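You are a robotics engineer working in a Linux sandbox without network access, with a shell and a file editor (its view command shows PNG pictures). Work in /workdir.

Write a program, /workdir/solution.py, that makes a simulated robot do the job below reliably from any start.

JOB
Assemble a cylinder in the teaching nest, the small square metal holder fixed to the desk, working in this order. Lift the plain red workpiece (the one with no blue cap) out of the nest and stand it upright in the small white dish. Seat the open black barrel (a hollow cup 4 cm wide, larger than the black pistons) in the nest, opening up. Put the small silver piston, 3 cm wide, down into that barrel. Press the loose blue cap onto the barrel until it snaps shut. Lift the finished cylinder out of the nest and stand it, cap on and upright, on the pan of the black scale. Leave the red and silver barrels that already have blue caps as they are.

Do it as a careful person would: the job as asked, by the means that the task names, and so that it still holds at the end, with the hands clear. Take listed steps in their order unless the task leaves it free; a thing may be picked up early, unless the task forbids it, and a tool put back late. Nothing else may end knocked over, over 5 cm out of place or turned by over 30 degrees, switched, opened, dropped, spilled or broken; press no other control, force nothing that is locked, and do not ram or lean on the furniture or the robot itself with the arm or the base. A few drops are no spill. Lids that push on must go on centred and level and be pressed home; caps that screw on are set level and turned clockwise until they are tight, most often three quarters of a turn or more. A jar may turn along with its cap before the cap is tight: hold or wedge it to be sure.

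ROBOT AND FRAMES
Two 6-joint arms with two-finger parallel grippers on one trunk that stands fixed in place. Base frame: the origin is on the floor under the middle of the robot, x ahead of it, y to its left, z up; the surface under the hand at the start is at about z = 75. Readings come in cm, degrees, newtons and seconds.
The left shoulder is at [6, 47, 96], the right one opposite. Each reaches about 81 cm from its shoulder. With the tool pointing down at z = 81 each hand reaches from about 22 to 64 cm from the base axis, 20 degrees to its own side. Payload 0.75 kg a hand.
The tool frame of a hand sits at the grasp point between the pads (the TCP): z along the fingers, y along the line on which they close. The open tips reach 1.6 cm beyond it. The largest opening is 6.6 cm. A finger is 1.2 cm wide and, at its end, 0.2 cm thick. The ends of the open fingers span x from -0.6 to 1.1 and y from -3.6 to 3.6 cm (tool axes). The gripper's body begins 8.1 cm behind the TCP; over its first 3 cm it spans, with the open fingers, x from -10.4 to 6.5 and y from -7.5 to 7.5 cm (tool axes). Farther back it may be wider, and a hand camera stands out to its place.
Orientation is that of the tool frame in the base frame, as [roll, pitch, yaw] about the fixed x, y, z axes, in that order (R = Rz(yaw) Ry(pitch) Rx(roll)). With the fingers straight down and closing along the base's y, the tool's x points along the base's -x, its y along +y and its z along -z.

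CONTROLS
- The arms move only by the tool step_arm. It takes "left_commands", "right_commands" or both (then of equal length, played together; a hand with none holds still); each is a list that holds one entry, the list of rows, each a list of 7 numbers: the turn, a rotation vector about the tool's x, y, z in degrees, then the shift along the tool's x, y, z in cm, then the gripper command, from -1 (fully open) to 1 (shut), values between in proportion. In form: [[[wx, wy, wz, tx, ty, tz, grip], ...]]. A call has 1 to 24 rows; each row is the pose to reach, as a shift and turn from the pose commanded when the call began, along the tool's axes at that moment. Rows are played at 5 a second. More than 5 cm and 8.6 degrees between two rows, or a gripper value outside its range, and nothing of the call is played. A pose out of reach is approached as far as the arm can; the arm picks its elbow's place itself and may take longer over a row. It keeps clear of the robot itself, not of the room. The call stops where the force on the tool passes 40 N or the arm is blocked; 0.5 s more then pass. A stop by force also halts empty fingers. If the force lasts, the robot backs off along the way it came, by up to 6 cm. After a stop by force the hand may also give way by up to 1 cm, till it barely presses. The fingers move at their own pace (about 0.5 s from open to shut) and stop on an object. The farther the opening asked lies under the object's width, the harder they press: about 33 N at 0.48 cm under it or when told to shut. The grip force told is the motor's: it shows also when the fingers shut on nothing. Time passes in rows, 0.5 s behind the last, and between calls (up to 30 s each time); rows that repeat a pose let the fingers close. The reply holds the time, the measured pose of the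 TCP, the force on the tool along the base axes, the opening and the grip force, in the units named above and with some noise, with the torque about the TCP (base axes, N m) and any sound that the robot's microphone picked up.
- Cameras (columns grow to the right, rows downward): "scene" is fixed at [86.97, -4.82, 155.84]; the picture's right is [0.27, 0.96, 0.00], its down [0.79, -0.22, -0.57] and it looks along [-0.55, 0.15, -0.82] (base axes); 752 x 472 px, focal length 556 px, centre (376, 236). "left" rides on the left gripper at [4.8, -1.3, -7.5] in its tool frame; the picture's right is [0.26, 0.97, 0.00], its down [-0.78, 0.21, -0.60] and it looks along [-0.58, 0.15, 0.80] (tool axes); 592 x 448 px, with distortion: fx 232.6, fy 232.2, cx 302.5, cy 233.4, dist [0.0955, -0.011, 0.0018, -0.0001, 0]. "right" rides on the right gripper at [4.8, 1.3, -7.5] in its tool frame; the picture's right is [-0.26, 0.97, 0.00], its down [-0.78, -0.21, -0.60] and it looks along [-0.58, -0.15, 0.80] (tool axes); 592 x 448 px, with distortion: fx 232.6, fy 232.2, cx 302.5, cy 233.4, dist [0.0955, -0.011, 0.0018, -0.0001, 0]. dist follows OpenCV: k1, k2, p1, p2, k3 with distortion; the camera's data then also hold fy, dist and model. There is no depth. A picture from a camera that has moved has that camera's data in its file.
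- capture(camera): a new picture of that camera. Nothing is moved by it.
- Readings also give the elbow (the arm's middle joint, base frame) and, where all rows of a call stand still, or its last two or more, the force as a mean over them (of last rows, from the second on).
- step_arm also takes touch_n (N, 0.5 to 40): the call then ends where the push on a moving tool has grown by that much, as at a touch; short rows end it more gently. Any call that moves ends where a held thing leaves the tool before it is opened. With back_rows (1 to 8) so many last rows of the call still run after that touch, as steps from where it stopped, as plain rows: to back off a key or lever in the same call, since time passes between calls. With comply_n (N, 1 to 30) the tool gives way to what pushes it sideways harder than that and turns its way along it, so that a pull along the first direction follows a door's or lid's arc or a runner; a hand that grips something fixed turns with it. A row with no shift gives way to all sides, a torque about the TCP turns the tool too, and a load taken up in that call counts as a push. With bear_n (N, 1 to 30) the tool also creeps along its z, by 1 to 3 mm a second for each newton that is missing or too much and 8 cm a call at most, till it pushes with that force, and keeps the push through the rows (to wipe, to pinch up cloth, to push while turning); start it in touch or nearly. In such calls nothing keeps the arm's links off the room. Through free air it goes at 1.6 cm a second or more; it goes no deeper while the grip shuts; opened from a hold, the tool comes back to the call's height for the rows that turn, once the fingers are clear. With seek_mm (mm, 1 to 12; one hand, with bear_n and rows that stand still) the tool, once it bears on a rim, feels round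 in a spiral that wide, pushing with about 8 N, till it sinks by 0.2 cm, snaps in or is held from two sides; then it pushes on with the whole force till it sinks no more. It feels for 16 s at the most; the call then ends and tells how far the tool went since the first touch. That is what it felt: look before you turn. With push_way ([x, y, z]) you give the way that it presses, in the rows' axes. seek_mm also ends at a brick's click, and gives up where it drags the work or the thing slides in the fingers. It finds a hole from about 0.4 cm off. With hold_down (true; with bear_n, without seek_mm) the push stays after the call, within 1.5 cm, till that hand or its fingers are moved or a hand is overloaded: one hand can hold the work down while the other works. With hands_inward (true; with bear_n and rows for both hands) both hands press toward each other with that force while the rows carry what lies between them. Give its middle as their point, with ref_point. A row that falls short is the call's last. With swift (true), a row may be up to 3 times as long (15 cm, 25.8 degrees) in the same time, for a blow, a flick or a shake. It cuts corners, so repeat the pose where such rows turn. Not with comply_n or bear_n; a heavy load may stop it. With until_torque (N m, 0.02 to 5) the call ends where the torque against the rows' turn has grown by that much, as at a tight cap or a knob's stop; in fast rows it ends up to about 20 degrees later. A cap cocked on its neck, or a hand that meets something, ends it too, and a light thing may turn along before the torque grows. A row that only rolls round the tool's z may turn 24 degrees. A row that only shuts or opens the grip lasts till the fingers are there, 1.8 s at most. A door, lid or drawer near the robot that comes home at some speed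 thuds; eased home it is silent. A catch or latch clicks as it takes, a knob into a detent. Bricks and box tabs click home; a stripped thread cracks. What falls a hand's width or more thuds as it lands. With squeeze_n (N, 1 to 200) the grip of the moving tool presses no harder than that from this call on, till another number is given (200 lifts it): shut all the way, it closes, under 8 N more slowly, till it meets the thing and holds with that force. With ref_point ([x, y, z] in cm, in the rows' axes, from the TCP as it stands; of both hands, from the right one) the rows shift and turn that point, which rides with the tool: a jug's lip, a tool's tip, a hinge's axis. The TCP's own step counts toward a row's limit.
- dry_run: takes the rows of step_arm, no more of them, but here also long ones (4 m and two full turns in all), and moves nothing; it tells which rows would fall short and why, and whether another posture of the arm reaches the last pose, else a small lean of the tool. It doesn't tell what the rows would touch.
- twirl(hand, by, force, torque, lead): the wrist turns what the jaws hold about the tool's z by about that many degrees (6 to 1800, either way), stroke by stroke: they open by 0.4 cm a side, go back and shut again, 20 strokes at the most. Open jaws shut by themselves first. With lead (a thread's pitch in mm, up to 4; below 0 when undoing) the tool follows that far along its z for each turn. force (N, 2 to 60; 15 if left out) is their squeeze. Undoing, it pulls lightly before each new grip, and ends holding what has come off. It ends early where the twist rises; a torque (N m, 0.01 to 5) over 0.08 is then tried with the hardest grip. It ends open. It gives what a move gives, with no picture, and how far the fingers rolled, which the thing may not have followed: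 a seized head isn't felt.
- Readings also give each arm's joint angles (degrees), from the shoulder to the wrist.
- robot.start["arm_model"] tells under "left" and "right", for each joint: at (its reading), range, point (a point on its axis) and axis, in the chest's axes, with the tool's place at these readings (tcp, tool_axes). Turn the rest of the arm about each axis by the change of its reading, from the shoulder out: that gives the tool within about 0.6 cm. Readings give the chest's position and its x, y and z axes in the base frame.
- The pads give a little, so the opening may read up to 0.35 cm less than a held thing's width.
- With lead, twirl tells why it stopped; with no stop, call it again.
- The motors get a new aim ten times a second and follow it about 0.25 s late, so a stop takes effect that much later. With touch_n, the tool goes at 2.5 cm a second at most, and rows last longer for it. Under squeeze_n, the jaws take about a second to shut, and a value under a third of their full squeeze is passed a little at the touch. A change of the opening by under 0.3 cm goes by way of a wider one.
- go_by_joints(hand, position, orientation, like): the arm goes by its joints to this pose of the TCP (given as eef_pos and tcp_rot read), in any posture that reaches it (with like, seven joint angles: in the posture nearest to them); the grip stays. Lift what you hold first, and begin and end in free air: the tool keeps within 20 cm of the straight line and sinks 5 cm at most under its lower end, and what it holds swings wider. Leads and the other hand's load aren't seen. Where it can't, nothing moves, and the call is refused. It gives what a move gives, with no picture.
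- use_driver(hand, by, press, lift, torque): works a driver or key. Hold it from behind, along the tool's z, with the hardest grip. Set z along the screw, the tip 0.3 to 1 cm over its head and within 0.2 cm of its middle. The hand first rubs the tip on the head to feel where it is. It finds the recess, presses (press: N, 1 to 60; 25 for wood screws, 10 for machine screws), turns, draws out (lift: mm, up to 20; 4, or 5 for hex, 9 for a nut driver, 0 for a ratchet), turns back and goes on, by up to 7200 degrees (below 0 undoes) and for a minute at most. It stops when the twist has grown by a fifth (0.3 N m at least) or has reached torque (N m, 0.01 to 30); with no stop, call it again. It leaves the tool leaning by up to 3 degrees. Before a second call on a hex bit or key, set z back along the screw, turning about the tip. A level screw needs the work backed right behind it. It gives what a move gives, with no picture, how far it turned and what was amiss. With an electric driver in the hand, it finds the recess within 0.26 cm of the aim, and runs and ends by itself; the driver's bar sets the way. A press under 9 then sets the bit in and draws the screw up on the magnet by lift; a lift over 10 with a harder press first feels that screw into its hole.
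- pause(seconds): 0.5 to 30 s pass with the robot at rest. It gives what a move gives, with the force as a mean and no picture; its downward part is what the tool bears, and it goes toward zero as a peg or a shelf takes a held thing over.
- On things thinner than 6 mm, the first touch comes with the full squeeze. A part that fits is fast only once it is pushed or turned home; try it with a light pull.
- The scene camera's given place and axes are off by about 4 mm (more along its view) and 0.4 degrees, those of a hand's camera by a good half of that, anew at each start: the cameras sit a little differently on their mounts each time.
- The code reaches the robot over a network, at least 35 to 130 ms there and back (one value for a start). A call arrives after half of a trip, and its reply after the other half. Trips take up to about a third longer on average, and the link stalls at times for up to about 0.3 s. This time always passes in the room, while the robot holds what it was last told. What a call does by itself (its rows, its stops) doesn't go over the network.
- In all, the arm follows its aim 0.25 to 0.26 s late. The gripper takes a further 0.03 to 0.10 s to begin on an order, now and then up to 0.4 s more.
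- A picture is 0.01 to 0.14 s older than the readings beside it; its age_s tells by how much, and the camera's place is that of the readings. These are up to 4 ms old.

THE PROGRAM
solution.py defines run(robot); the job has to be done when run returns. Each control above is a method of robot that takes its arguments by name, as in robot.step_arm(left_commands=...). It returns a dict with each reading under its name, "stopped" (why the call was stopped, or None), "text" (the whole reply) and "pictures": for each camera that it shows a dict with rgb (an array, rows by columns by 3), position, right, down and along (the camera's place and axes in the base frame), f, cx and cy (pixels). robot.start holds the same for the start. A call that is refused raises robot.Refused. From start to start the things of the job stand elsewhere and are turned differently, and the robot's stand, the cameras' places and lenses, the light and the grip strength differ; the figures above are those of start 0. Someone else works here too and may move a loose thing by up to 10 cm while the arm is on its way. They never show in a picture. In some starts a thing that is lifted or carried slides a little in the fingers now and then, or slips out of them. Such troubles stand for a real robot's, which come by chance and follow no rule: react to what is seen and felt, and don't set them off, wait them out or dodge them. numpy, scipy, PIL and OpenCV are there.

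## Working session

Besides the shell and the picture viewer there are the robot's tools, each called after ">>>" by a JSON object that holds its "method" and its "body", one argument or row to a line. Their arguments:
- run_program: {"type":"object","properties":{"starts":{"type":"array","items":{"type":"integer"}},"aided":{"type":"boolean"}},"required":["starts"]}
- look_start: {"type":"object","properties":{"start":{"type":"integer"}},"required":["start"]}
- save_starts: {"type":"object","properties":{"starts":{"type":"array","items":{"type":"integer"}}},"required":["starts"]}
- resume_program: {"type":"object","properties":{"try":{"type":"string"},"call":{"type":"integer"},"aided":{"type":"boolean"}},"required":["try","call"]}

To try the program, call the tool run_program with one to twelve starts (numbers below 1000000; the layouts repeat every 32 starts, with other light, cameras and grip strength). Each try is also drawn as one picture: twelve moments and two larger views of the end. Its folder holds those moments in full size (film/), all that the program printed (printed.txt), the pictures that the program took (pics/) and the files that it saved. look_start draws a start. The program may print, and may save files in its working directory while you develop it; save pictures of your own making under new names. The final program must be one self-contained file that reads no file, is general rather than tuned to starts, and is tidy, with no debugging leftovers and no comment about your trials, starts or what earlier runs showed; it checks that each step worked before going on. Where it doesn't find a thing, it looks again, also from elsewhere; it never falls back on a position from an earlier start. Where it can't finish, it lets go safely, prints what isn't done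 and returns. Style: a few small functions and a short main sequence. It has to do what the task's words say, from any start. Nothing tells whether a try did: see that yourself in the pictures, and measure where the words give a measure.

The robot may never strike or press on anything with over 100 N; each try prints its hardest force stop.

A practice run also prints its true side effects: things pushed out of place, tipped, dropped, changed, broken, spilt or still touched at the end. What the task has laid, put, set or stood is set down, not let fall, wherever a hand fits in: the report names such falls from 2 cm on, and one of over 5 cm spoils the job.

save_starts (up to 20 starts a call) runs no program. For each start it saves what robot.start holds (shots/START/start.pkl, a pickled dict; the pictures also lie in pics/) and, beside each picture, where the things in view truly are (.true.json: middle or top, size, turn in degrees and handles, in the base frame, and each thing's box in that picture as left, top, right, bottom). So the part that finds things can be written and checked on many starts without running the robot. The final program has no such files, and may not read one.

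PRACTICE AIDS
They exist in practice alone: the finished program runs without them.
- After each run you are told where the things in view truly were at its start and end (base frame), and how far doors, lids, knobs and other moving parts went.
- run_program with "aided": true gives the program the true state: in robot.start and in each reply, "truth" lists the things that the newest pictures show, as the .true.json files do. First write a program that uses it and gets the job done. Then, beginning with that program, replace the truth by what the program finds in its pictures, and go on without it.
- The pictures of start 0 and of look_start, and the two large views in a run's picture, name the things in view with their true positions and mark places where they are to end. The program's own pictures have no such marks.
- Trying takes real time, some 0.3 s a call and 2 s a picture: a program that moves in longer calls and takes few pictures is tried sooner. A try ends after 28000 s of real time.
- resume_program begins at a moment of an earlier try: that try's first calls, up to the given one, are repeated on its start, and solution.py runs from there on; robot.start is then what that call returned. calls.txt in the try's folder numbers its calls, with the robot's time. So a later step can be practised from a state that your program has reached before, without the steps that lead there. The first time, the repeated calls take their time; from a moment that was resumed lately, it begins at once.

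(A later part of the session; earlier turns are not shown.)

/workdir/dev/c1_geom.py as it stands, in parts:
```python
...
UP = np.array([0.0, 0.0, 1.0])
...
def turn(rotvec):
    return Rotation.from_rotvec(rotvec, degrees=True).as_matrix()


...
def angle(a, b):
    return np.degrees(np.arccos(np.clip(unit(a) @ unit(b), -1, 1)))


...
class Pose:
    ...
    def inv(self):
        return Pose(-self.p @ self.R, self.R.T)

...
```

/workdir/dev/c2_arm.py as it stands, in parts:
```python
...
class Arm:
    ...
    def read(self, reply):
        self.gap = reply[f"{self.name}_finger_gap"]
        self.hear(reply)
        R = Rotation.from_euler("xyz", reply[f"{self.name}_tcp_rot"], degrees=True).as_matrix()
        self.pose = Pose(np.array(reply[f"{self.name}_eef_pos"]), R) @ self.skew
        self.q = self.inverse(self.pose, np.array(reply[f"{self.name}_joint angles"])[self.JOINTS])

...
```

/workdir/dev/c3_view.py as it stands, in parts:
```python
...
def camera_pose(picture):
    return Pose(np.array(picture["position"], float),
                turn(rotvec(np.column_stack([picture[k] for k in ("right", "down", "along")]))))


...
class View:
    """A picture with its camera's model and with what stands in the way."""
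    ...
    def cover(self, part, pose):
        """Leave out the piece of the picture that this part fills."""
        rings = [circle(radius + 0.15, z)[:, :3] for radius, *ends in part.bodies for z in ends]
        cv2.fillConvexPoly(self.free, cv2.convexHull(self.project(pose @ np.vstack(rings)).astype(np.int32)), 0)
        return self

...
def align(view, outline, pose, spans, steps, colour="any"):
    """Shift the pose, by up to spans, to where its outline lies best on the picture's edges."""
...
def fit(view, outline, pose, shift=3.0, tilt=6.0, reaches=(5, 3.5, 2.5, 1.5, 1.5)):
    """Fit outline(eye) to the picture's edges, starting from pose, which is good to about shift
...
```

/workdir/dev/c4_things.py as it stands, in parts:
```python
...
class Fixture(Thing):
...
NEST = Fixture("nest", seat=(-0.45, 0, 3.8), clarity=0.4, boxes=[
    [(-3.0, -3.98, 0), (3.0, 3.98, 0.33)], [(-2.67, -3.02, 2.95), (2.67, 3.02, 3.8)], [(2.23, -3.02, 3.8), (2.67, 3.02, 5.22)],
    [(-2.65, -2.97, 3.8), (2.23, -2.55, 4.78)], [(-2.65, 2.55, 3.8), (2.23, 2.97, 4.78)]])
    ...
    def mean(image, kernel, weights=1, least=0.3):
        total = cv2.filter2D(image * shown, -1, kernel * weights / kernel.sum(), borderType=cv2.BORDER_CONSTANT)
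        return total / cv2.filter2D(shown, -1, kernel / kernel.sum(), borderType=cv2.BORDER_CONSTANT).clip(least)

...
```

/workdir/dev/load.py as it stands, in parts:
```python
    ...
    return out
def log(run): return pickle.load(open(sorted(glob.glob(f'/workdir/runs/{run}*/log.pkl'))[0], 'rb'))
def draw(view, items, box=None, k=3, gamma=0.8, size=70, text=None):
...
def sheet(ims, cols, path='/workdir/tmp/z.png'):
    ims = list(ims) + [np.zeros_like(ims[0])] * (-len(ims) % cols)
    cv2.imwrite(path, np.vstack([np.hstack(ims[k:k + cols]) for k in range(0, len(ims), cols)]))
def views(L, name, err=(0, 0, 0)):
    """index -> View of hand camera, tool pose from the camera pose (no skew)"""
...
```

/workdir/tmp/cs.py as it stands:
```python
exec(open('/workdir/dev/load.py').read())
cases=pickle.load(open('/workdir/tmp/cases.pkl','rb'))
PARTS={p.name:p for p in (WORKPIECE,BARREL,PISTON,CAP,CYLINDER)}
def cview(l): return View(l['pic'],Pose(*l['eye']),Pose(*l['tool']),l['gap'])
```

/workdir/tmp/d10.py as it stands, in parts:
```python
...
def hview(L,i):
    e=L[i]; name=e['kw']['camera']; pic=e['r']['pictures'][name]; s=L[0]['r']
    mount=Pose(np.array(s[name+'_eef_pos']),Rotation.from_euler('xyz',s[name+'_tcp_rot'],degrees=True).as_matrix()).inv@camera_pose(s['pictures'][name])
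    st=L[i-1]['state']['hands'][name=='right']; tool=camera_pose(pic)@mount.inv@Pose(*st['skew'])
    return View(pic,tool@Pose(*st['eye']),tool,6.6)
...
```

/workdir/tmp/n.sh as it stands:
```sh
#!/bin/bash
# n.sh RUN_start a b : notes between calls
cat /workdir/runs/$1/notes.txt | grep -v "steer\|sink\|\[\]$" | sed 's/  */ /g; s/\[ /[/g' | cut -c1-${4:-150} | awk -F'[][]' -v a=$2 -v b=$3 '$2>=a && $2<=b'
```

```bash
cd /workdir; tmp/n.sh 030_start69 0 75 170; echo; tmp/n.sh 030_start66 38 125 150; echo; tmp/n.sh 030_start70 38 62 150
```

```text
[6] sight red workpiece [(0.59, 0.59, [47.9, -1.6, 78.8])]
[7] sight white dish [(0.35, 0.35, [32.4, 2.2, 75.2])]
[8] sight red workpiece [(0.59, 0.59, [47.9, -1.6, 78.8])]
[8] plan red workpiece right [(0.9, 22, [47.0, 48.0, 64.0, 0.0, 46.0, -0.0]), (0.5, 22, [62.0, 41.0, 86.0, 0.0, 32.0, -0.0])]
[11] right calibrate [0.14 0.14 -0.42] 0.96
[11] right measure red workpiece [48.54 -1.48 78.77] [0.4 0.72] 0.82
[13] right follow red workpiece [48.55 -1.32 78.78] [-0.18 -0.32] 0.82 skew [-0.18 -0.8 0.07]
[15] right follow red workpiece [48.47 -1.39 78.78] [0.12 0.05] 0.82 skew [-0.1 -0.45 0.04]
[17] right follow red workpiece [48.48 -1.4 78.8 ] [-0.1 0.19] 0.8 skew [-0.05 -0.57 0.02]
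[17] grasp [-0.03 0.05 -0.03]
[21] right held [1.04 0. 2.93] [-0.37 0. -0.93] 0.86 3.88
[22] TROUBLE the right arm was stopped: stopped in row 14 (right hand): the held thing left the tool; the commanded pose is now the measured one
[26] right measure red workpiece [31.53 3.57 75.34] [0.08 -0.16] 0.89
[26] inspect red workpiece [-0.87 1.38 -0.07]
[26] TROUBLE the red workpiece is not in its place
[30] VIEW [('red workpiece', [31.5, 3.4, 76.6], 0), ('black cylinder', [56.8, -17.6, 76.2], 0), ('silver piston', [59.7, -3.5, 76.4], 0)]
[34] VIEW [('red workpiece', [31.5, 3.4, 76.6], 0), ('black cylinder', [56.8, -17.6, 76.2], 0), ('silver piston', [59.7, -3.5, 76.4], 0)]
[37] left calibrate [-0.42 -0.01 0.35] 0.85
[37] VIEW [('red workpiece', [31.5, 3.4, 76.6], 0), ('black cylinder', [56.8, -17.6, 76.2], 0), ('silver piston', [59.7, -3.5, 76.4], 0)]
[40] VIEW [('red workpiece', [31.5, 3.4, 76.6], 0), ('black cylinder', [56.8, -17.6, 76.2], 0), ('silver piston', [59.7, -3.5, 76.4], 0)]
[43] left calibrate [-0.42 -0.01 0.35] 0.92
[43] VIEW [('red workpiece', [31.5, 3.4, 76.6], 0), ('black cylinder', [56.8, -17.6, 76.2], 0), ('silver piston', [59.7, -3.5, 76.4], 0)]
[46] VIEW [('red workpiece', [31.5, 3.4, 76.6], 0), ('black cylinder', [56.8, -17.6, 76.2], 0), ('silver piston', [59.7, -3.5, 76.4], 0), ('blue barrel ca', [65.0, -19.0,
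[49] VIEW [('red workpiece', [31.5, 3.4, 76.6], 0), ('black cylinder', [56.8, -17.6, 76.2], 0), ('silver piston', [59.7, -3.5, 76.4], 0)]
[52] VIEW [('red workpiece', [31.5, 3.4, 76.6], 0), ('black cylinder', [56.8, -17.6, 76.2], 0), ('silver piston', [59.7, -3.5, 76.4], 0)]
[55] VIEW [('red workpiece', [31.5, 3.4, 76.6], 0), ('black cylinder', [56.8, -17.6, 76.2], 0), ('silver piston', [59.7, -3.5, 76.4], 0)]
[58] VIEW [('red workpiece', [31.5, 3.4, 76.6], 0), ('black cylinder', [56.8, -17.6, 76.2], 0), ('silver piston', [59.7, -3.5, 76.4], 0)]
[58] TROUBLE the white dish is not to be seen
[62] right measure red workpiece [31.54 3.54 75.34] [0.04 -0.05] 0.88
[62] inspect red workpiece [-0.88 1.37 -0.06]
[62] TROUBLE the red workpiece is not in its place
[66] VIEW [('red workpiece', [31.5, 3.4, 76.6], 0), ('black cylinder', [56.8, -17.6, 76.2], 0), ('silver piston', [59.7, -3.5, 76.4], 0)]
[70] VIEW [('red workpiece', [31.5, 3.4, 76.6], 0), ('black cylinder', [56.8, -17.6, 76.2], 0), ('silver piston', [59.7, -3.5, 76.4], 0)]
[73] VIEW [('red workpiece', [31.5, 3.4, 76.6], 0), ('black cylinder', [56.8, -17.6, 76.2], 0), ('silver piston', [59.7, -3.5, 76.4], 0)]

[38] right calibrate [-0.08 0.27 0.15] 0.85
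[38] base white dish 0.96 [0.11 0.27 0.16]
[42] sight black barrel [(0.43, 0.43, [57.1, -23.9, 75.2])]
[42] plan black barrel right [(0.6, 16, [25.0, 44.0, 79.0, -1.0, 41.0, 17.0]), (0.3, 16, [43.0, 44.0, 71.0, 5.0, 49.0, -3.0])]
[44] right calibrate [-0.08 0.28 0.14] 0.85
[44] right measure black barrel [56.74 -23.99 75.04] [0.62 0.18] 0.9
[46] right follow black barrel [56.82 -23.98 75.06] [0.06 0.07] 0.87 skew [3.36 -0.28 -1.35]
[48] right follow black barrel [56.88 -23.98 75.08] [-0.05 0.16] 0.79 skew [3.31 -0.34 -1.34]
[50] right follow black barrel [56.86 -23.97 75.09] [-0.06 -0.14] 0.72 skew [3.15 -0.32 -1.29]
[50] grasp [0.04 0.04 -0.05]
[54] right held [0.88 -0. 2.93] [-0.28 0. -0.96] 0.73 3.89
[56] right held [0.88 -0.01 2.92] [-0.28 0.01 -0.96] 0.72 3.89
[56] right measure nest [48.64 -6.53 74.39] [-0.5 -0.4] 0.69
[58] right held [0.89 -0. 2.91] [-0.28 0.01 -0.96] 0.74 3.89
[58] right follow nest [48.81 -6.51 74.62] [-3.82 0.34] 0.61 skew [3.28 -0.24 -1.33]
[60] right held [0.89 -0.01 2.91] [-0.28 0.01 -0.96] 0.73 3.89
[60] right follow nest [48.95 -6.55 74.67] [-6.08 0.5 ] 0.58 skew [3.28 -0.24 -1.33]
[64] set down [0.42 0.34 0.74]
[64] TROUBLE the black barrel does not go down
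[72] set down [0.19 0.18 -0.02]
[78] right calibrate [-0.08 0.28 0.14] 0.85
[78] right measure black barrel [48.1 -6.49 78.4 ] [0. 0.] 0
[80] right calibrate [-0.08 0.28 0.14] 0.85
[80] right measure black barrel [48.1 -6.49 78.4 ] [0. 0.] 0
[80] TROUBLE the black barrel is not at [48.1 -6.5 78.4]
[83] VIEW [('red workpiece', [29.5, 11.0, 76.6], 0), ('black cylinder', [57.1, -23.5, 76.2], 0), ('silver piston', [59.7, -8.5, 76.4], 0), ('blue barr
[83] sight black barrel [(0.42, 0.42, [57.5, -23.8, 75.2])]
[83] plan black barrel right [(0.3, 16, [23.0, 45.0, 76.0, 5.0, 43.0, -4.0]), (0.3, 16, [44.0, 44.0, 70.0, 5.0, 50.0, -3.0])]
[85] right calibrate [-0.08 0.28 0.14] 0.87
[85] right measure black barrel [57.28 -23.73 75.14] [-0.77 -0.31] 0.92
[87] right follow black barrel [57.17 -23.78 75.14] [0.03 0.07] 0.91 skew [3.25 0.59 -1.29]
[89] right follow black barrel [57.17 -23.78 75.17] [0. 0.06] 0.83 skew [3.21 0.53 -1.28]
[91] right follow black barrel [57.18 -23.78 75.19] [-0.06 0.11] 0.76 skew [3.15 0.51 -1.27]
[91] grasp [0.09 0.06 0.09]
[95] right held [1.05 0. 3.09] [-0.28 0. -0.96] 0.78 3.82
[97] right held [1.06 0.01 3.06] [-0.29 0. -0.96] 0.75 3.82
[97] right measure nest [48.53 -6.58 74.42] [0.09 0.04] 0.65
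[99] right held [1.06 0. 3.06] [-0.29 0. -0.96] 0.76 3.82
[99] right follow nest [48.69 -6.57 74.62] [-3.25 0.63] 0.59 skew [3.04 0.51 -1.23]
[101] right held [1.07 0. 3.05] [-0.29 0. -0.96] 0.76 3.82
[101] right follow nest [48.85 -6.59 74.59] [-5.3 0.76] 0.58 skew [3.04 0.51 -1.23]
[105] set down [0.49 0.36 0.8 ]
[105] TROUBLE the black barrel does not go down
[115] set down [0.42 0.17 0. ]
[121] right calibrate [-0.08 0.28 0.14] 0.87
[121] right measure black barrel [48.05 -6.52 78.33] [0. 0.] 0
[123] right calibrate [-0.08 0.28 0.14] 0.87
[123] right measure black barrel [48.05 -6.52 78.33] [0. 0.] 0
[123] TROUBLE the black barrel is not at [48. -6.5 78.3]

[40] right measure red workpiece [45.76 -6.52 75.19] [-0.13 0.14] 0.88
[40] inspect red workpiece [0.29 0.29 0.2 ]
[41] base white dish 0.99 [0.2 0.18 0.12]
[44] sight black barrel [(0.43, 0.43, [64.0, -23.4, 75.2])]
[44] plan black barrel right [(1.0, 28, [25.0, 52.0, 64.0, -14.0, 40.0, 26.0]), (0.9, 28, [42.0, 46.0, 70.0, -2.0, 39.0, 2.0])]
[47] right measure black barrel [64.18 -23.12 74.73] [-1.16 0.51] 0.82
[49] right follow black barrel [64.02 -23. 74.63] [0.3 -0.64] 0.14 skew [-1.82 -1.36 0.79]
[50] right measure black barrel [64. -23.04 74.69] [-0. -0.] 0
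[50] TROUBLE the black barrel is not at [64. -23. 74.7]
[55] VIEW [('red workpiece', [45.6, -6.4, 76.6], 0), ('black cylinder', [61.1, -21.7, 76.2], 0), ('silver piston', [64.7, -8.5, 76.4], 0), ('blue barr
[55] plan black barrel right [(0.4, 16, [26.0, 50.0, 63.0, -3.0, 53.0, 1.0])]
[58] stray black barrel [59.75 -21.75 76.3 ] [61.14 -21.73 75.95] 0.52 0.89
[58] plan black barrel right [(0.6, 22, [25.0, 51.0, 67.0, -3.0, 42.0, 2.0]), (0.8, 22, [42.0, 49.0, 62.0, -3.0, 48.0, 2.0])]
[60] right measure black barrel [61.12 -21.64 74.65] [0.75 -0.25] 0.87
[62] right follow black barrel [61.2 -21.69 74.68] [0.1 -0.16] 0.86 skew [-1.31 -1.93 0.6 ]
```

```bash
cd /workdir && grep -n "TROUBLE" runs/030_start68/notes.txt | cut -c1-100; i=$(grep "TROUBLE the right arm was" runs/030_start68/notes.txt | sed 's/\].*//; s/\[//'); awk -F'[][]' -v a=$((i-32)) -v b=$((i+22)) '$2>=a && $2<=b' runs/030_start68/notes.txt | sed 's/  */ /g; s/\[ /[/g' | cut -c1-170; grep "plan loose" runs/030_start68/notes.txt
```

```text
145:[155] TROUBLE the right arm was stopped: stopped in row 5 (right hand): the force on the tool pa
156:[172] TROUBLE the finished cylinder is not at [48.5  3.6 78.7]
211:[236] TROUBLE the finished cylinder is not in the fingers
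214:[242] TROUBLE the finished cylinder is not at [56.5 22.3 77. ]
[123] steer [0.03 0.07 0.22] lead [0.17 -0.57 -0.41 0.53 -0.13 -0.34]
[124] right follow loose blue cap [64.76 -13.73 74.8 ] [0.04 -0.07] 0.9 skew [1.31 -1. -1.1 ]
[125] steer [0.17 0. 0.25] lead [0.08 -0.36 -0.63 0.37 -0.39 -0.35]
[126] steer [-0.03 -0.07 0.1 ] lead [-0.05 -3.02 -0.4 -0.09 -0.14 0.48]
[127] right follow loose blue cap [64.7 -13.74 74.83] [0.16 0.01] 0.93 skew [1.36 -0.96 -1.15]
[128] steer [0.01 0.15 0.12] lead [-0.04 -0.19 -1.35 -0.55 0.31 0.88]
[129] right follow loose blue cap [64.7 -13.76 74.82] [-0.1 -0.08] 0.92 skew [1.46 -1.05 -1.25]
[129] steer [-0.01 0.12 0.09] lead [-0.02 -0.23 -1.23 -0.54 0.21 0.85]
[129] grasp [0.01 -0.12 -0.09]
[133] right held [0.9 -0.02 1.85] [-0.72 0.01 -0.69] 0.92 3.81
[135] right held [0.92 -0.01 1.84] [-0.72 0.01 -0.69] 0.9 3.81
[135] right measure black barrel [48.65 3.52 78.69] [-1.09 0.37] 0.62
[136] steer [-0.06 0.01 0.17] lead [0.07 -0.63 0.31 -0.69 -0.7 0.7 ]
[137] right held [0.91 -0.01 1.84] [-0.72 0.01 -0.69] 0.89 3.81
[137] right follow black barrel [48.53 3.55 78.72] [-0.29 0.99] 0.64 skew [1.08 -0.77 -0.97]
[138] steer [0. 0.09 0.3 ] lead [0.35 -0.49 -0.23 -0.91 -0.29 1.03]
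[139] right held [0.91 -0.01 1.85] [-0.72 0.01 -0.69] 0.89 3.81
[139] right follow black barrel [48.5 3.61 78.73] [-0.45 0.74] 0.7 skew [0.79 -1. -0.79]
[140] steer [-0.06 -0.16 -0.15] lead [0.12 -2.97 -0.02 -0.32 -0.02 0.46]
[141] steer [0.02 0.05 0.1 ] lead [-0.12 -0.53 -0.51 0.37 0.15 -0.59]
[141] sink 1.8 lead [-0.12 -0.53 -0.51 0.37 0.15 -0.59]
[142] sink 1.24 lead [0.05 -0.41 -0.52 -0.15 -0.1 0.24]
[143] sink 1.08 lead [-0. -0.07 -0.44 -0.01 0.28 0.02]
[144] sink 1.04 lead [-0.02 0.32 -0.3 0.01 0.09 -0.03]
[145] slide [-0.23 0.07 0.05] []
[146] slide [-0.09 0.17 0.06] []
[147] slide [0.11 0.39 0.09] []
[149] steer [-0.14 -0.49 -0.13] lead [-0.02 -1.62 -0.44 0.25 0.05 0.01]
[150] steer [-0.12 -0.02 0.05] lead [0. -2.94 -0.48 0.16 0.65 -0.32]
[153] press 8 [0.09 -0.06 -0.17] []
[154] press 16 [0.02 -0.13 -0.23] []
[155] TROUBLE the right arm was stopped: stopped in row 5 (right hand): the force on the tool passed its limit at 40 N (the readings are from after the stop); the command
[159] steer [0.01 0.13 0.28] lead [-0.08 -0.52 -0.8 0.22 -0.34 -0.17]
[160] steer [-0. 0.02 0.14] lead [-0.02 -3.06 -0.25 0.45 0.1 0.23]
[160] sink 3.36 lead [-0.02 -3.06 -0.25 0.45 0.1 0.23]
[161] sink 2.83 lead [-0.04 -0.35 -0.58 0.12 0.12 0.17]
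[162] sink 2.1 lead [0.02 -0.49 -0.49 -0.6 0.08 0.83]
[163] sink 2.08 lead [0.03 -0.02 -0.47 -0.48 -0.07 0.4 ]
[164] sink 2.08 lead [0.03 0.4 -0.34 -0.4 -0.11 0.09]
[164] set down [0.16 0.03 0.08]
[170] right measure finished cylinder [48.48 3.65 78.73] [0. 0.] 0
[172] right measure finished cylinder [48.48 3.65 78.73] [0. 0.] 0
[172] TROUBLE the finished cylinder is not at [48.5 3.6 78.7]
[175] VIEW [('red workpiece', [39.8, 24.6, 76.6], 0), ('black cylinder', [48.6, 3.8, 80.0], 0), ('silver piston', [48.5, 3.8, 80.2], 0)]
[175] sight loose blue cap []
[175] sight loose blue cap [(0.76, 0.15, [64.4, -14.7, 75.2]), (0.8, 0.03, [47.5, -6.8, 75.2]), (0.72, -0.05, [47.5, -15.1, 75.2])]
[175] plan loose blue cap right [(2.9, 46, [37.0, 58.0, 63.0, -53.0, 32.0, 77.0]), (1.8, 35, [50.0, 50.0, 61.0, 1.0, 35.0, -1.0])]
[177] right measure loose blue cap [65.28 -13.62 75.27] [-2.59 -1.02] 0.8
[120] plan loose blue cap right [(2.8, 46, [21.0, 58.0, 63.0, 56.0, 33.0, -79.0]), (1.8, 35, [50.0, 49.0, 63.0, 1.0, 33.0, -1.0])]
[175] plan loose blue cap right [(2.9, 46, [37.0, 58.0, 63.0, -53.0, 32.0, 77.0]), (1.8, 35, [50.0, 50.0, 61.0, 1.0, 35.0, -1.0])]
```

```bash
cd /workdir && cat tmp/h2.py; python3 - <<'E'
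exec(open('/workdir/dev/load.py').read())
L=log('030_start66')
for i in (54,56,58,60,61,62,63,64,101,102,103,104,105):
    r=L[i]['r']; t=[(t['centre'],t.get('tilt')) for t in r.get('truth',[]) if t['name']=='black cylinder barrel' and 'centre' in t]
    print(i,L[i]['call'],r.get('right_eef_pos'),r.get('right_ft_force'),t)
V=views(L,'right'); ims=[]
for i in (56,58,60):
    st=L[i-1].get('state') or L[i]['state']; h=L[i]['state']['hands'][1]; pic=L[i]['r']['pictures']['right']
    ims.append(cv2.resize(pic['rgb'][:,:,::-1],None,fx=1,fy=1))
sheet(ims,3)
E
awk -F'[][]' '$2>=60 && $2<=64' runs/030_start66/notes.txt | sed 's/  */ /g; s/\[ /[/g' | cut -c1-170; tmp/n.sh 030_start66 8 20;  tmp/n.sh 030_start66 125 190
```

```text
exec(open('dev/load.py').read())
L=log(sys.argv[1])
def ids(a):
    for x in a:
        if '-' in x: lo,hi=x.split('-'); yield from range(int(lo),int(hi)+1)
        else: yield int(x)
for i in [i for i in ids(sys.argv[2:]) if i<len(L)]:
    r=L[i]['r']; tr=[t for t in r.get('truth',[]) if 'centre' in t and t['name'] in('silver piston','black cylinder barrel','blue barrel cap') and t['centre'][2]>79]
    h=[k[:-9] for k in L[i]['kw'] if k.endswith('_commands')]
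    print(i,L[i]['call'],[(t['name'][:5],t['centre'],t['tilt']) for t in tr],r.get(h[0]+'_eef_pos') if h else '',r.get('heard',''))
54 capture None None [([56.7, -23.7, 78.9], 0)]
56 capture None None [([48.6, -4.7, 84.5], 1)]
58 capture None None [([48.1, -6.4, 82.4], 1)]
60 capture None None [([48.1, -6.3, 81.5], 0)]
61 step_arm [48.4, -6.23, 82.9] [-17.2, -14.2, 0.8] [([48.3, -6.1, 80.8], 1)]
62 step_arm [48.45, -6.26, 82.34] [-3.8, -4.0, 4.1] [([48.3, -6.2, 80.2], 1)]
63 step_arm [48.51, -6.17, 82.22] [-5.5, -4.6, 6.7] [([48.4, -6.1, 80.1], 1)]
64 step_arm [48.56, -6.12, 82.18] [-14.8, -14.2, 7.5] [([48.4, -6.0, 80.0], 0)]
101 capture None None [([48.0, -6.4, 81.5], 0)]
102 step_arm [48.55, -6.12, 82.98] [-15.5, -13.3, 2.4] [([48.4, -6.0, 80.7], 0)]
103 step_arm [48.57, -6.16, 82.43] [0.1, -1.9, 4.1] [([48.4, -6.1, 80.1], 0)]
104 step_arm [48.6, -6.14, 82.35] [-15.0, -14.1, 5.8] [([48.4, -6.1, 80.1], 0)]
105 step_arm [48.63, -6.07, 82.36] [-8.2, -8.1, 10.8] [([48.4, -6.0, 80.0], 0)]
[60] right held [0.89 -0.01 2.91] [-0.28 0.01 -0.96] 0.73 3.89
[60] right follow nest [48.95 -6.55 74.67] [-6.08 0.5 ] 0.58 skew [3.28 -0.24 -1.33]
[61] steer [0.03 0.03 0.04] lead [-0.15 -0.3 -0.82 0.23 0.15 -0.14]
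[61] sink 3.46 lead [-0.15 -0.3 -0.82 0.23 0.15 -0.14]
[62] sink 2.9 lead [0.03 -0.41 -0.15 0.08 -0.01 0.09]
[63] sink 2.78 lead [-0.06 -0.08 -0.16 0.14 -0.02 -0.14]
[64] sink 2.74 lead [-0. 0.38 -0.27 -0.01 -0.06 0.01]
[64] set down [0.42 0.34 0.74]
[64] TROUBLE the black barrel does not go down
[8] sight red workpiece [(0.53, 0.53, [47.6, -6.1, 78.8])]
[8] plan red workpiece right [(0.5, 22, [44.0, 41.0, 77.0, 0.0, 40.0, -0.0]), (1.0, 22, [67.0, 53.0, 62.0, 0.0, 43.0, -0.0])]
[10] right calibrate [-0.09 0.27 0.18] 0.89
[10] right measure red workpiece [47.27 -6.19 79.08] [2.48 -2.83] 0.89
[12] right follow red workpiece [47.64 -6.54 79.16] [-0.19 0.07] 0.9 skew [3.49 0.22 -1.38]
[14] right follow red workpiece [47.65 -6.54 79.16] [-0.08 0.2 ] 0.82 skew [3.32 0.31 -1.31]
[16] right follow red workpiece [47.63 -6.55 79.17] [0.14 -0.19] 0.89 skew [3.13 0.22 -1.23]
[16] grasp [-0.01 -0.01 -0.14]
[20] right held [0.98 0.01 2.82] [-0.38 -0. -0.93] 0.91 3.85
[126] VIEW [('red workpiece', [29.5, 11.0, 76.6], 0), ('black cylinder', [57.5, -23.3, 76.2], 0), ('silver piston', [59.7, -8.5, 76.4], 0), ('blue bar
[126] sight black barrel [(0.44, 0.44, [57.9, -23.5, 75.2])]
[126] plan black barrel right [(0.3, 16, [23.0, 45.0, 75.0, 5.0, 43.0, -4.0]), (0.3, 16, [44.0, 44.0, 71.0, 4.0, 49.0, -3.0])]
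[129] right calibrate [-0.08 0.28 0.15] 0.88
[129] right measure black barrel [57.58 -23.49 75.11] [0.01 -0.15] 0.92
[131] right follow black barrel [57.51 -23.57 75.31] [-1.05 0.06] 0.12 skew [3.17 0.57 -1.27]
[132] right measure black barrel [57.59 -23.51 75.11] [0. 0.] 0
[132] TROUBLE the black barrel is not at [57.6 -23.5 75.1]
[136] right calibrate [-0.08 0.28 0.15] 0.88
[136] right measure black barrel [48.05 -6.52 78.33] [0. 0.] 0
[138] right calibrate [-0.08 0.28 0.15] 0.88
[138] right measure black barrel [48.05 -6.52 78.33] [0. 0.] 0
[138] TROUBLE the black barrel is not at [48. -6.5 78.3]
[141] VIEW [('red workpiece', [29.5, 11.0, 76.6], 0), ('black cylinder', [57.1, -26.3, 76.2], 0), ('silver piston', [59.7, -8.5, 76.4], 0), ('blue bar
[141] plan black barrel right [(0.2, 10, [21.0, 44.0, 75.0, 4.0, 51.0, -3.0])]
[144] right calibrate [-0.09 0.27 0.17] 0.88
[144] stray black barrel [57. -26.5 76.3] [57.11 -26.44 76.35] 0.43 0.87
[144] plan black barrel right [(0.5, 16, [21.0, 42.0, 82.0, 6.0, 39.0, -4.0]), (0.3, 16, [44.0, 44.0, 71.0, 5.0, 49.0, -3.0])]
[146] right calibrate [-0.09 0.27 0.17] 0.88
[146] right measure black barrel [57.22 -26.61 75.11] [0.04 0.04] 0.89
[148] right follow black barrel [57.22 -26.6 75.12] [-0.05 -0.03] 0.87 skew [3.15 0.51 -1.26]
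[150] right follow black barrel [57.21 -26.62 75.14] [0.06 0.08] 0.81 skew [3.16 0.57 -1.26]
[152] right follow black barrel [57.23 -26.6 75.18] [-0.1 0.09] 0.79 skew [3.11 0.48 -1.25]
[152] grasp [-0.04 0.06 -0.03]
[156] right held [0.87 0.01 2.99] [-0.3 0.01 -0.95] 0.67 3.82
[158] right held [0.86 0.01 2.96] [-0.28 -0. -0.96] 0.7 3.82
[158] right measure nest [48.44 -6.51 75.17] [-0.6 -0.38] 0.72
[160] right held [0.87 0.01 2.96] [-0.28 -0. -0.96] 0.72 3.82
[160] right follow nest [48.54 -6.55 75.27] [-0.82 -0.36] 0.67 skew [3. 0.54 -1.22]
[162] right held [0.87 0.01 2.95] [-0.29 -0. -0.96] 0.72 3.82
[162] right follow nest [48.54 -6.56 75.29] [-0.97 -0.31] 0.69 skew [3. 0.54 -1.22]
[167] set down [0.21 0.13 0.03]
[172] right calibrate [-0.09 0.27 0.17] 0.88
[172] right measure black barrel [48.16 -6.36 79.11] [1.68 1.66] 0.67
[172] inspect black barrel [0.38 0.43 0.06]
[175] sight silver piston [(0.55, 0.55, [59.7, -8.2, 75.2]), (0.24, 0.24, [48.3, 15.8, 75.2]), (0.25, 0.25, [48.2, 12.3, 75.2]), (0.17, 0.17, [48.2, 1
[175] plan silver piston right [(5.3, 40, [31.0, 56.0, 63.0, 32.0, 29.0, -43.0]), (0.5, 16, [43.0, 45.0, 63.0, 4.0, 58.0, -2.0])]
[178] right calibrate [-0.09 0.27 0.17] 0.88
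[178] right measure silver piston [60.49 -8.95 76.1 ] [-2.26 -3.08] 0.86
[180] right follow silver piston [60.2 -9.19 75.96] [-0.21 -0.14] 0.89 skew [3.17 1.99 -1.31]
[182] right follow silver piston [60.22 -9.23 75.95] [-0.02 -0.01] 0.93 skew [3.11 2.23 -1.25]
[184] right follow silver piston [60.25 -9.19 75.96] [0.18 0.01] 0.94 skew [3.1 2.25 -1.25]
[184] grasp [0.04 0.02 -0.02]
[188] right held [1.36 0.02 2.24] [-0.64 -0. -0.77] 0.93 0.65
[190] right held [1.38 0.01 2.2 ] [-0.64 -0. -0.77] 0.91 0.65
[190] right measure black barrel [47.96 -6.42 79.14] [1.25 1.06] 0.8
```

View /workdir/tmp/z.png

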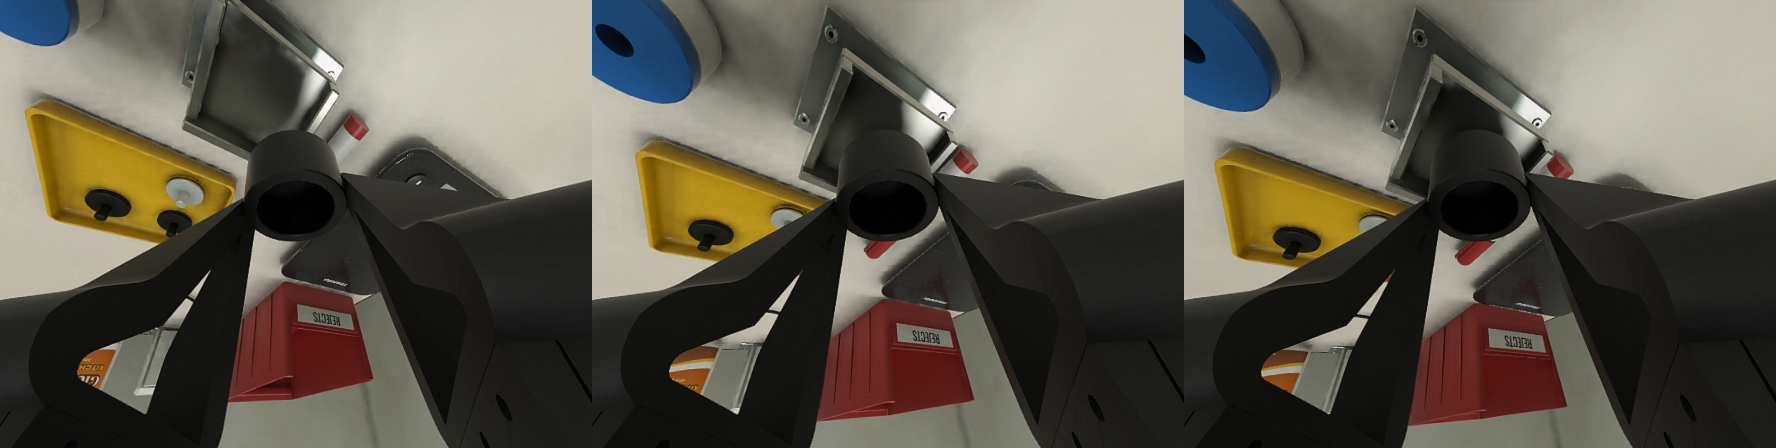

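```bash
cd /workdir && cat tmp/d10.py | head -30; cat > tmp/n1.py <<'E'
exec(open('dev/load.py').read())
import re,os
cases=[]
for d in sorted(glob.glob('runs/02[5678]_start*')+glob.glob('runs/03*_start*')):
    if not os.path.exists(d+'/notes.txt'): continue
    N=open(d+'/notes.txt').read().split('\n'); L=None
    for k,l in enumerate(N):
        m=re.match(r'\[(\d+)\] (\w+) measure (nest|white dish) \[(.*?)\] \[(.*?)\] ([\d.]+)',l)
        if not m: continue
        rest=[x for x in N[k+1:k+45]]; sd=None; fol=[]
        for x in rest:
            if 'TROUBLE' in x or ' measure ' in x: break
            if f:=re.match(r'\[(\d+)\] \w+ follow (?:nest|white dish) \[(.*?)\] \[(.*?)\] ([\d.]+)',x): fol.append((int(f[1]),np.array(f[2].split(),float),np.array(f[3].split(),float),float(f[4])))
            if f:=re.match(r'\[(\d+)\] set down \[(.*?)\]',x): sd=np.array(f[2].split(),float); break
        if sd is None or not fol: continue
        L=L or pickle.load(open(d+'/log.pkl','rb')); i=int(m[1]); hi=['left','right'].index(m[2])
        def pack(i):
            st=L[i]['state']['hands'][hi]; s0=L[0]['r']; name=m[2]
            mount=Pose(np.array(s0[name+'_eef_pos']),Rotation.from_euler('xyz',s0[name+'_tcp_rot'],degrees=True).as_matrix()).inv@camera_pose(s0['pictures'][name])
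            pic=L[i]['r']['pictures'][name]; tool=camera_pose(pic)@mount.inv@Pose(*st['skew'])
            return dict(pic=pic,tool=(tool.p,tool.R),eye=st['eye'],held=st['held'],part=st['part'])
        try: views_=[pack(i)]+[pack(f[0]) for f in fol]
        except KeyError: continue
        p=np.array(m[4].split(),float)
        yaw=0
        cases.append(dict(run=os.path.basename(d),i=i,thing=m[3],p=p,share=float(m[6]),fol=fol,sd=sd,views=views_,nest=L[i]['state']['nest']))
        if abs(sd[2])>0.25 or np.abs(fol[-1][2]).max()>3.5: print(os.path.basename(d),i,m[3],p,m[6],[(f[1],f[2],f[3]) for f in fol[-1:]],sd)
pickle.dump(cases,open('tmp/nestcases.pkl','wb')); print(len(cases),sum(c['thing']=='nest' for c in cases))
E
python3 tmp/n1.py
```

```text
exec(open('tmp/cs.py').read())
from multiprocessing import Pool
cv2.setNumThreads(1)
def hview(L,i):
    e=L[i]; name=e['kw']['camera']; pic=e['r']['pictures'][name]; s=L[0]['r']
    mount=Pose(np.array(s[name+'_eef_pos']),Rotation.from_euler('xyz',s[name+'_tcp_rot'],degrees=True).as_matrix()).inv@camera_pose(s['pictures'][name])
    st=L[i-1]['state']['hands'][name=='right']; tool=camera_pose(pic)@mount.inv@Pose(*st['skew'])
    return View(pic,tool@Pose(*st['eye']),tool,6.6)
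def one(a):
    run,i,part,pt=a; v=hview(log(run),i); m=FALLEN[globals()[part]]; t=time.time()
    pose,share=m.locate(v,Pose(np.array([*pt,76.7])),3.3)
    print(run,i,pose.p,round(angle(pose.axis,UP)),round(share,2),round(time.time()-t),flush=True)
    return draw(v,[(m.outline,pose)],k=2,text=f'{angle(pose.axis,UP):.0f} {share:.2f}')
if __name__=='__main__':
  with Pool(2) as P: sheet(P.map(one,[('027_start4',107,'BARREL',(55.5,-9.25)),('027_start4',115,'BARREL',(55.5,-9.25)),('027_start5',480,'CYLINDER',(54,10)),('027_start5',490,'CYLINDER',(55.5,6.5)),('027_start11',216,'PISTON',(56,-.25)),('027_start2',54,'WORKPIECE',(25.75,14)),('027_start1',167,'BARREL',(55.5,-11.25)),('027_start9',106,'BARREL',(56.75,-10))],1),4)
025_start15 54 nest [43.25 -1.03 74.02] 0.61 [(array([43.3 , -0.89, 74.35]), array([-0.42,  0.35]), 0.61)] [0.21 0.35 0.61]
025_start16 33 white dish [33.21 16.28 75.29] 0.72 [(array([33.24, 16.12, 75.22]), array([-0.65,  3.64]), 0.68)] [ 0.17 -0.    0.08]
027_start0 54 white dish [37.93 11.32 75.14] 0.93 [(array([38.17, 11.47, 75.14]), array([5.7 , 0.72]), 0.9)] [ 0.31 -0.38  0.02]
027_start3 162 nest [48.42 -6.23 74.12] 0.55 [(array([48.67, -6.29, 74.6 ]), array([-5.62,  1.26]), 0.51)] [0.22 0.3  0.54]
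027_start9 127 nest [42.23 -2.59 74.48] 0.64 [(array([42.38, -2.54, 74.54]), array([4.23, 3.93]), 0.47)] [0.2  0.03 0.36]
028_start36 22 white dish [38.15 24.7  75.09] 0.96 [(array([38.16, 24.87, 75.01]), array([3.59, 0.07]), 0.88)] [ 0.16 -0.26  0.17]
028_start43 24 white dish [39.56 13.34 75.46] 0.84 [(array([39.56, 13.44, 75.48]), array([-0.48,  2.32]), 0.8)] [ 0.28 -0.09  0.32]
028_start50 25 white dish [36.48 18.71 75.72] 0.8 [(array([36.43, 18.8 , 75.64]), array([-1.07,  4.46]), 0.73)] [ 0.26 -0.02  0.23]
030_start66 56 nest [48.64 -6.53 74.39] 0.69 [(array([48.95, -6.55, 74.67]), array([-6.08,  0.5 ]), 0.58)] [0.42 0.34 0.74]
030_start66 97 nest [48.53 -6.58 74.42] 0.65 [(array([48.85, -6.59, 74.59]), array([-5.3 ,  0.76]), 0.58)] [0.49 0.36 0.8 ]
030_start74 63 nest [48.59 -6.89 73.88] 0.55 [(array([48.78, -6.84, 74.3 ]), array([-3.58,  1.47]), 0.56)] [0.35 0.28 0.68]
90 45
```

```bash
cd /workdir && cat > tmp/n2.py <<'E'
exec(open('dev/load.py').read())
from multiprocessing import Pool
cv2.setNumThreads(1)
cases=[c for c in pickle.load(open('tmp/nestcases.pkl','rb')) if c['thing']=='nest']
def mk(v):
    tool=Pose(*v['tool']); part=globals()[v['part']]
    return View(v['pic'],tool@Pose(*v['eye']),tool,3.9).cover(part,tool@Pose(*v['held']))
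def one(c):
    view=mk(c['views'][0]); exp=Pose(c['nest']-3.8*UP); t=time.time(); out=[]
    for dz in (-0.9,-0.45,0,0.45,0.9):
      for yaw in (-3,0,3):
        g=align(view,NEST.outline,exp@Pose(dz*UP,turn([0,0,yaw])),(2.4,2.4,0.15),[0.15]*3)
        pose,share=fit(view,NEST.outline,g,0.5,(2,2,4))
        sh=[share]; p=pose
        for v in c['views'][1:]:
            p,s=fit(mk(v),NEST.outline,p,0.5,2.0); sh.append(s)
        out.append((dz,yaw,pose.p,pose.R,sh,p.p,p.R))
    return out,time.time()-t
if __name__=='__main__':
    with Pool(2) as P: res=P.map(one,cases,1)
    pickle.dump(res,open('tmp/n2.pkl','wb'))
    for c,(out,t) in zip(cases,res):
        z=c['fol'][-1][1][2]+c['sd'][2]
        out.sort(key=lambda o:-o[4][0]); best=out[0]
        alt=[o for o in out if abs(o[2][2]-best[2][2])>0.35][:1]
        f=lambda o:'dz %.2f %s tilt %.1f'%(o[2][2]-z,np.array(o[4]),angle(o[6][:,2],UP))
        print(c['run'],'old %.2f'%(c['p'][2]-z),'|',f(best),'|',*[f(o) for o in alt])
    print(np.mean([t for _,t in res]))
E
time python3 tmp/n2.py
```

```text
025_start0 old -0.03 | dz -0.03 [0.62 0.63 0.68] tilt 1.5 | dz -0.54 [0.6  0.59 0.57] tilt 1.6
025_start1 old -0.25 | dz -0.25 [0.81 0.6  0.61] tilt 0.5 | dz 0.77 [0.59 0.56 0.6 ] tilt 1.8
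025_start15 old -0.94 | dz -0.13 [0.68 0.62 0.63] tilt 1.2 | dz -0.86 [0.59 0.6  0.61] tilt 0.5
025_start16 old 0.00 | dz -0.02 [0.69 0.68 0.68] tilt 1.4 | dz -0.72 [0.59 0.64 0.65] tilt 2.4
025_start17 old -0.08 | dz -0.00 [0.66 0.7  0.65] tilt 1.3 | dz 0.68 [0.54 0.57 0.5 ] tilt 3.2
025_start18 old -0.17 | dz -0.17 [0.6  0.62 0.6 ] tilt 2.5 | dz 0.65 [0.54 0.51 0.43] tilt 3.8
025_start19 old -0.15 | dz -0.06 [0.66 0.61 0.67] tilt 1.8 | dz -0.69 [0.5  0.51 0.67] tilt 1.8
025_start2 old -0.13 | dz -0.12 [0.66 0.61 0.6 ] tilt 0.6 | dz -1.14 [0.55 0.56 0.6 ] tilt 1.7
025_start3 old -0.07 | dz -0.07 [0.7  0.66 0.6 ] tilt 0.7 | dz -0.96 [0.54 0.65 0.57] tilt 0.7
025_start6 old -0.07 | dz -0.08 [0.64 0.59 0.58] tilt 0.8 | dz 0.70 [0.53 0.49 0.49] tilt 2.1
025_start7 old -0.16 | dz -0.16 [0.62 0.64 0.69] tilt 0.9 | dz 0.75 [0.56 0.62 0.55] tilt 1.9
025_start8 old -0.07 | dz -0.03 [0.69 0.65 0.61] tilt 0.7 | dz -0.84 [0.63 0.65 0.58] tilt 2.0
027_start0 old -0.08 | dz -0.08 [0.67 0.7  0.69] tilt 1.6 | dz -0.50 [0.59 0.59 0.57] tilt 2.7
027_start1 old -0.20 | dz -0.20 [0.8  0.57 0.61] tilt 1.3 | dz 0.79 [0.63 0.57 0.54] tilt 2.4
027_start10 old 0.01 | dz 0.01 [0.63 0.64 0.65] tilt 0.4 | dz 0.78 [0.57 0.56 0.55] tilt 1.8
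027_start11 old -0.24 | dz -0.24 [0.53 0.56 0.53] tilt 1.7 | dz 0.78 [0.5  0.53 0.5 ] tilt 0.7
027_start3 old -1.02 | dz -0.10 [0.65 0.62 0.59] tilt 2.2 | dz 0.85 [0.56 0.5  0.54] tilt 1.4
027_start5 old -0.19 | dz -0.17 [0.57 0.56 0.67] tilt 1.8 | dz -0.75 [0.5  0.47 0.62] tilt 2.2
027_start6 old -0.20 | dz -0.19 [0.61 0.6  0.6 ] tilt 3.4 | dz 0.30 [0.53 0.55 0.56] tilt 2.8
027_start7 old -0.03 | dz -0.03 [0.61 0.68 0.7 ] tilt 0.7 | dz 0.88 [0.55 0.6  0.61] tilt 1.2
027_start9 old -0.42 | dz -0.42 [0.57 0.45] tilt 4.5 | dz 0.30 [0.46 0.46] tilt 2.5
028_start32 old 0.01 | dz 0.01 [0.59 0.62 0.64] tilt 1.6 | dz -0.62 [0.49 0.54 0.54] tilt 2.9
028_start34 old -0.12 | dz -0.11 [0.6  0.63 0.66] tilt 1.7 | dz -1.16 [0.55 0.62 0.61] tilt 0.6
028_start36 old -0.05 | dz 0.01 [0.69 0.7  0.66] tilt 1.4 | dz -0.61 [0.63 0.63 0.58] tilt 2.3
028_start38 old -0.12 | dz -0.12 [0.7  0.65 0.68] tilt 0.4 | dz 0.78 [0.61 0.6  0.59] tilt 1.7
028_start39 old -0.07 | dz -0.07 [0.62 0.62 0.64] tilt 0.7 | dz 0.74 [0.53 0.56 0.6 ] tilt 2.0
028_start43 old -0.25 | dz -0.19 [0.59 0.54 0.68] tilt 1.1 | dz 0.55 [0.47 0.53 0.53] tilt 3.5
028_start44 old -0.16 | dz -0.16 [0.73 0.63 0.61] tilt 1.0 | dz 0.81 [0.64 0.56 0.56] tilt 0.7
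028_start45 old -0.10 | dz -0.10 [0.57 0.53 0.6 ] tilt 2.9 | dz 0.30 [0.47 0.65 0.61] tilt 4.2
028_start46 old -0.15 | dz -0.15 [0.66 0.61 0.67] tilt 0.9 | dz -0.89 [0.57 0.62 0.66] tilt 0.7
028_start49 old -0.09 | dz -0.09 [0.74 0.68 0.63] tilt 1.7 | dz -0.85 [0.64 0.65 0.56] tilt 1.7
028_start50 old -0.32 | dz -0.33 [0.57 0.72 0.74] tilt 0.4 | dz 0.50 [0.55 0.48 0.4 ] tilt 4.6
028_start51 old 0.01 | dz -0.10 [0.66 0.51 0.53] tilt 0.9 | dz 0.69 [0.57 0.46 0.47] tilt 2.9
030_start65 old -0.16 | dz -0.16 [0.65 0.59 0.63] tilt 0.7 | dz -0.87 [0.62 0.58 0.63] tilt 0.7
030_start66 old -1.02 | dz -1.02 [0.69 0.61 0.58] tilt 6.1 | dz -0.26 [0.68 0.68 0.66] tilt 0.7
030_start66 old -0.97 | dz -0.19 [0.68 0.65 0.63] tilt 2.3 | dz -0.97 [0.65 0.59 0.58] tilt 5.4
030_start66 old -0.15 | dz -0.15 [0.72 0.67 0.69] tilt 1.0 | dz -0.88 [0.67 0.66 0.66] tilt 0.3
030_start67 old -0.15 | dz -0.14 [0.7  0.62 0.63] tilt 0.7 | dz -0.56 [0.6  0.61 0.58] tilt 1.7
030_start68 old 0.03 | dz 0.03 [0.68 0.58 0.63] tilt 0.8 | dz -0.74 [0.57 0.56 0.56] tilt 0.6
030_start70 old -0.21 | dz -0.17 [0.69 0.61 0.61] tilt 2.5 | dz 0.71 [0.55 0.51 0.52] tilt 1.9
030_start71 old -0.08 | dz -0.08 [0.62 0.63 0.64] tilt 0.9 | dz -0.93 [0.59 0.59 0.6 ] tilt 0.5
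030_start72 old -0.14 | dz -0.14 [0.71 0.63 0.63] tilt 1.1 | dz -1.01 [0.58 0.6  0.59] tilt 1.0
030_start73 old -0.06 | dz -0.06 [0.67 0.67 0.58] tilt 1.0 | dz -0.96 [0.52 0.58 0.55] tilt 0.7
030_start74 old -1.10 | dz -0.17 [0.75 0.65 0.67] tilt 1.0 | dz 0.85 [0.57 0.44 0.48] tilt 2.6
030_start75 old -0.14 | dz -0.14 [0.58 0.62 0.63] tilt 2.1 | dz -0.86 [0.54 0.57 0.57] tilt 2.2
6.84351855383979
real	2m38.225s
user	4m52.621s
sys	0m9.183s
```

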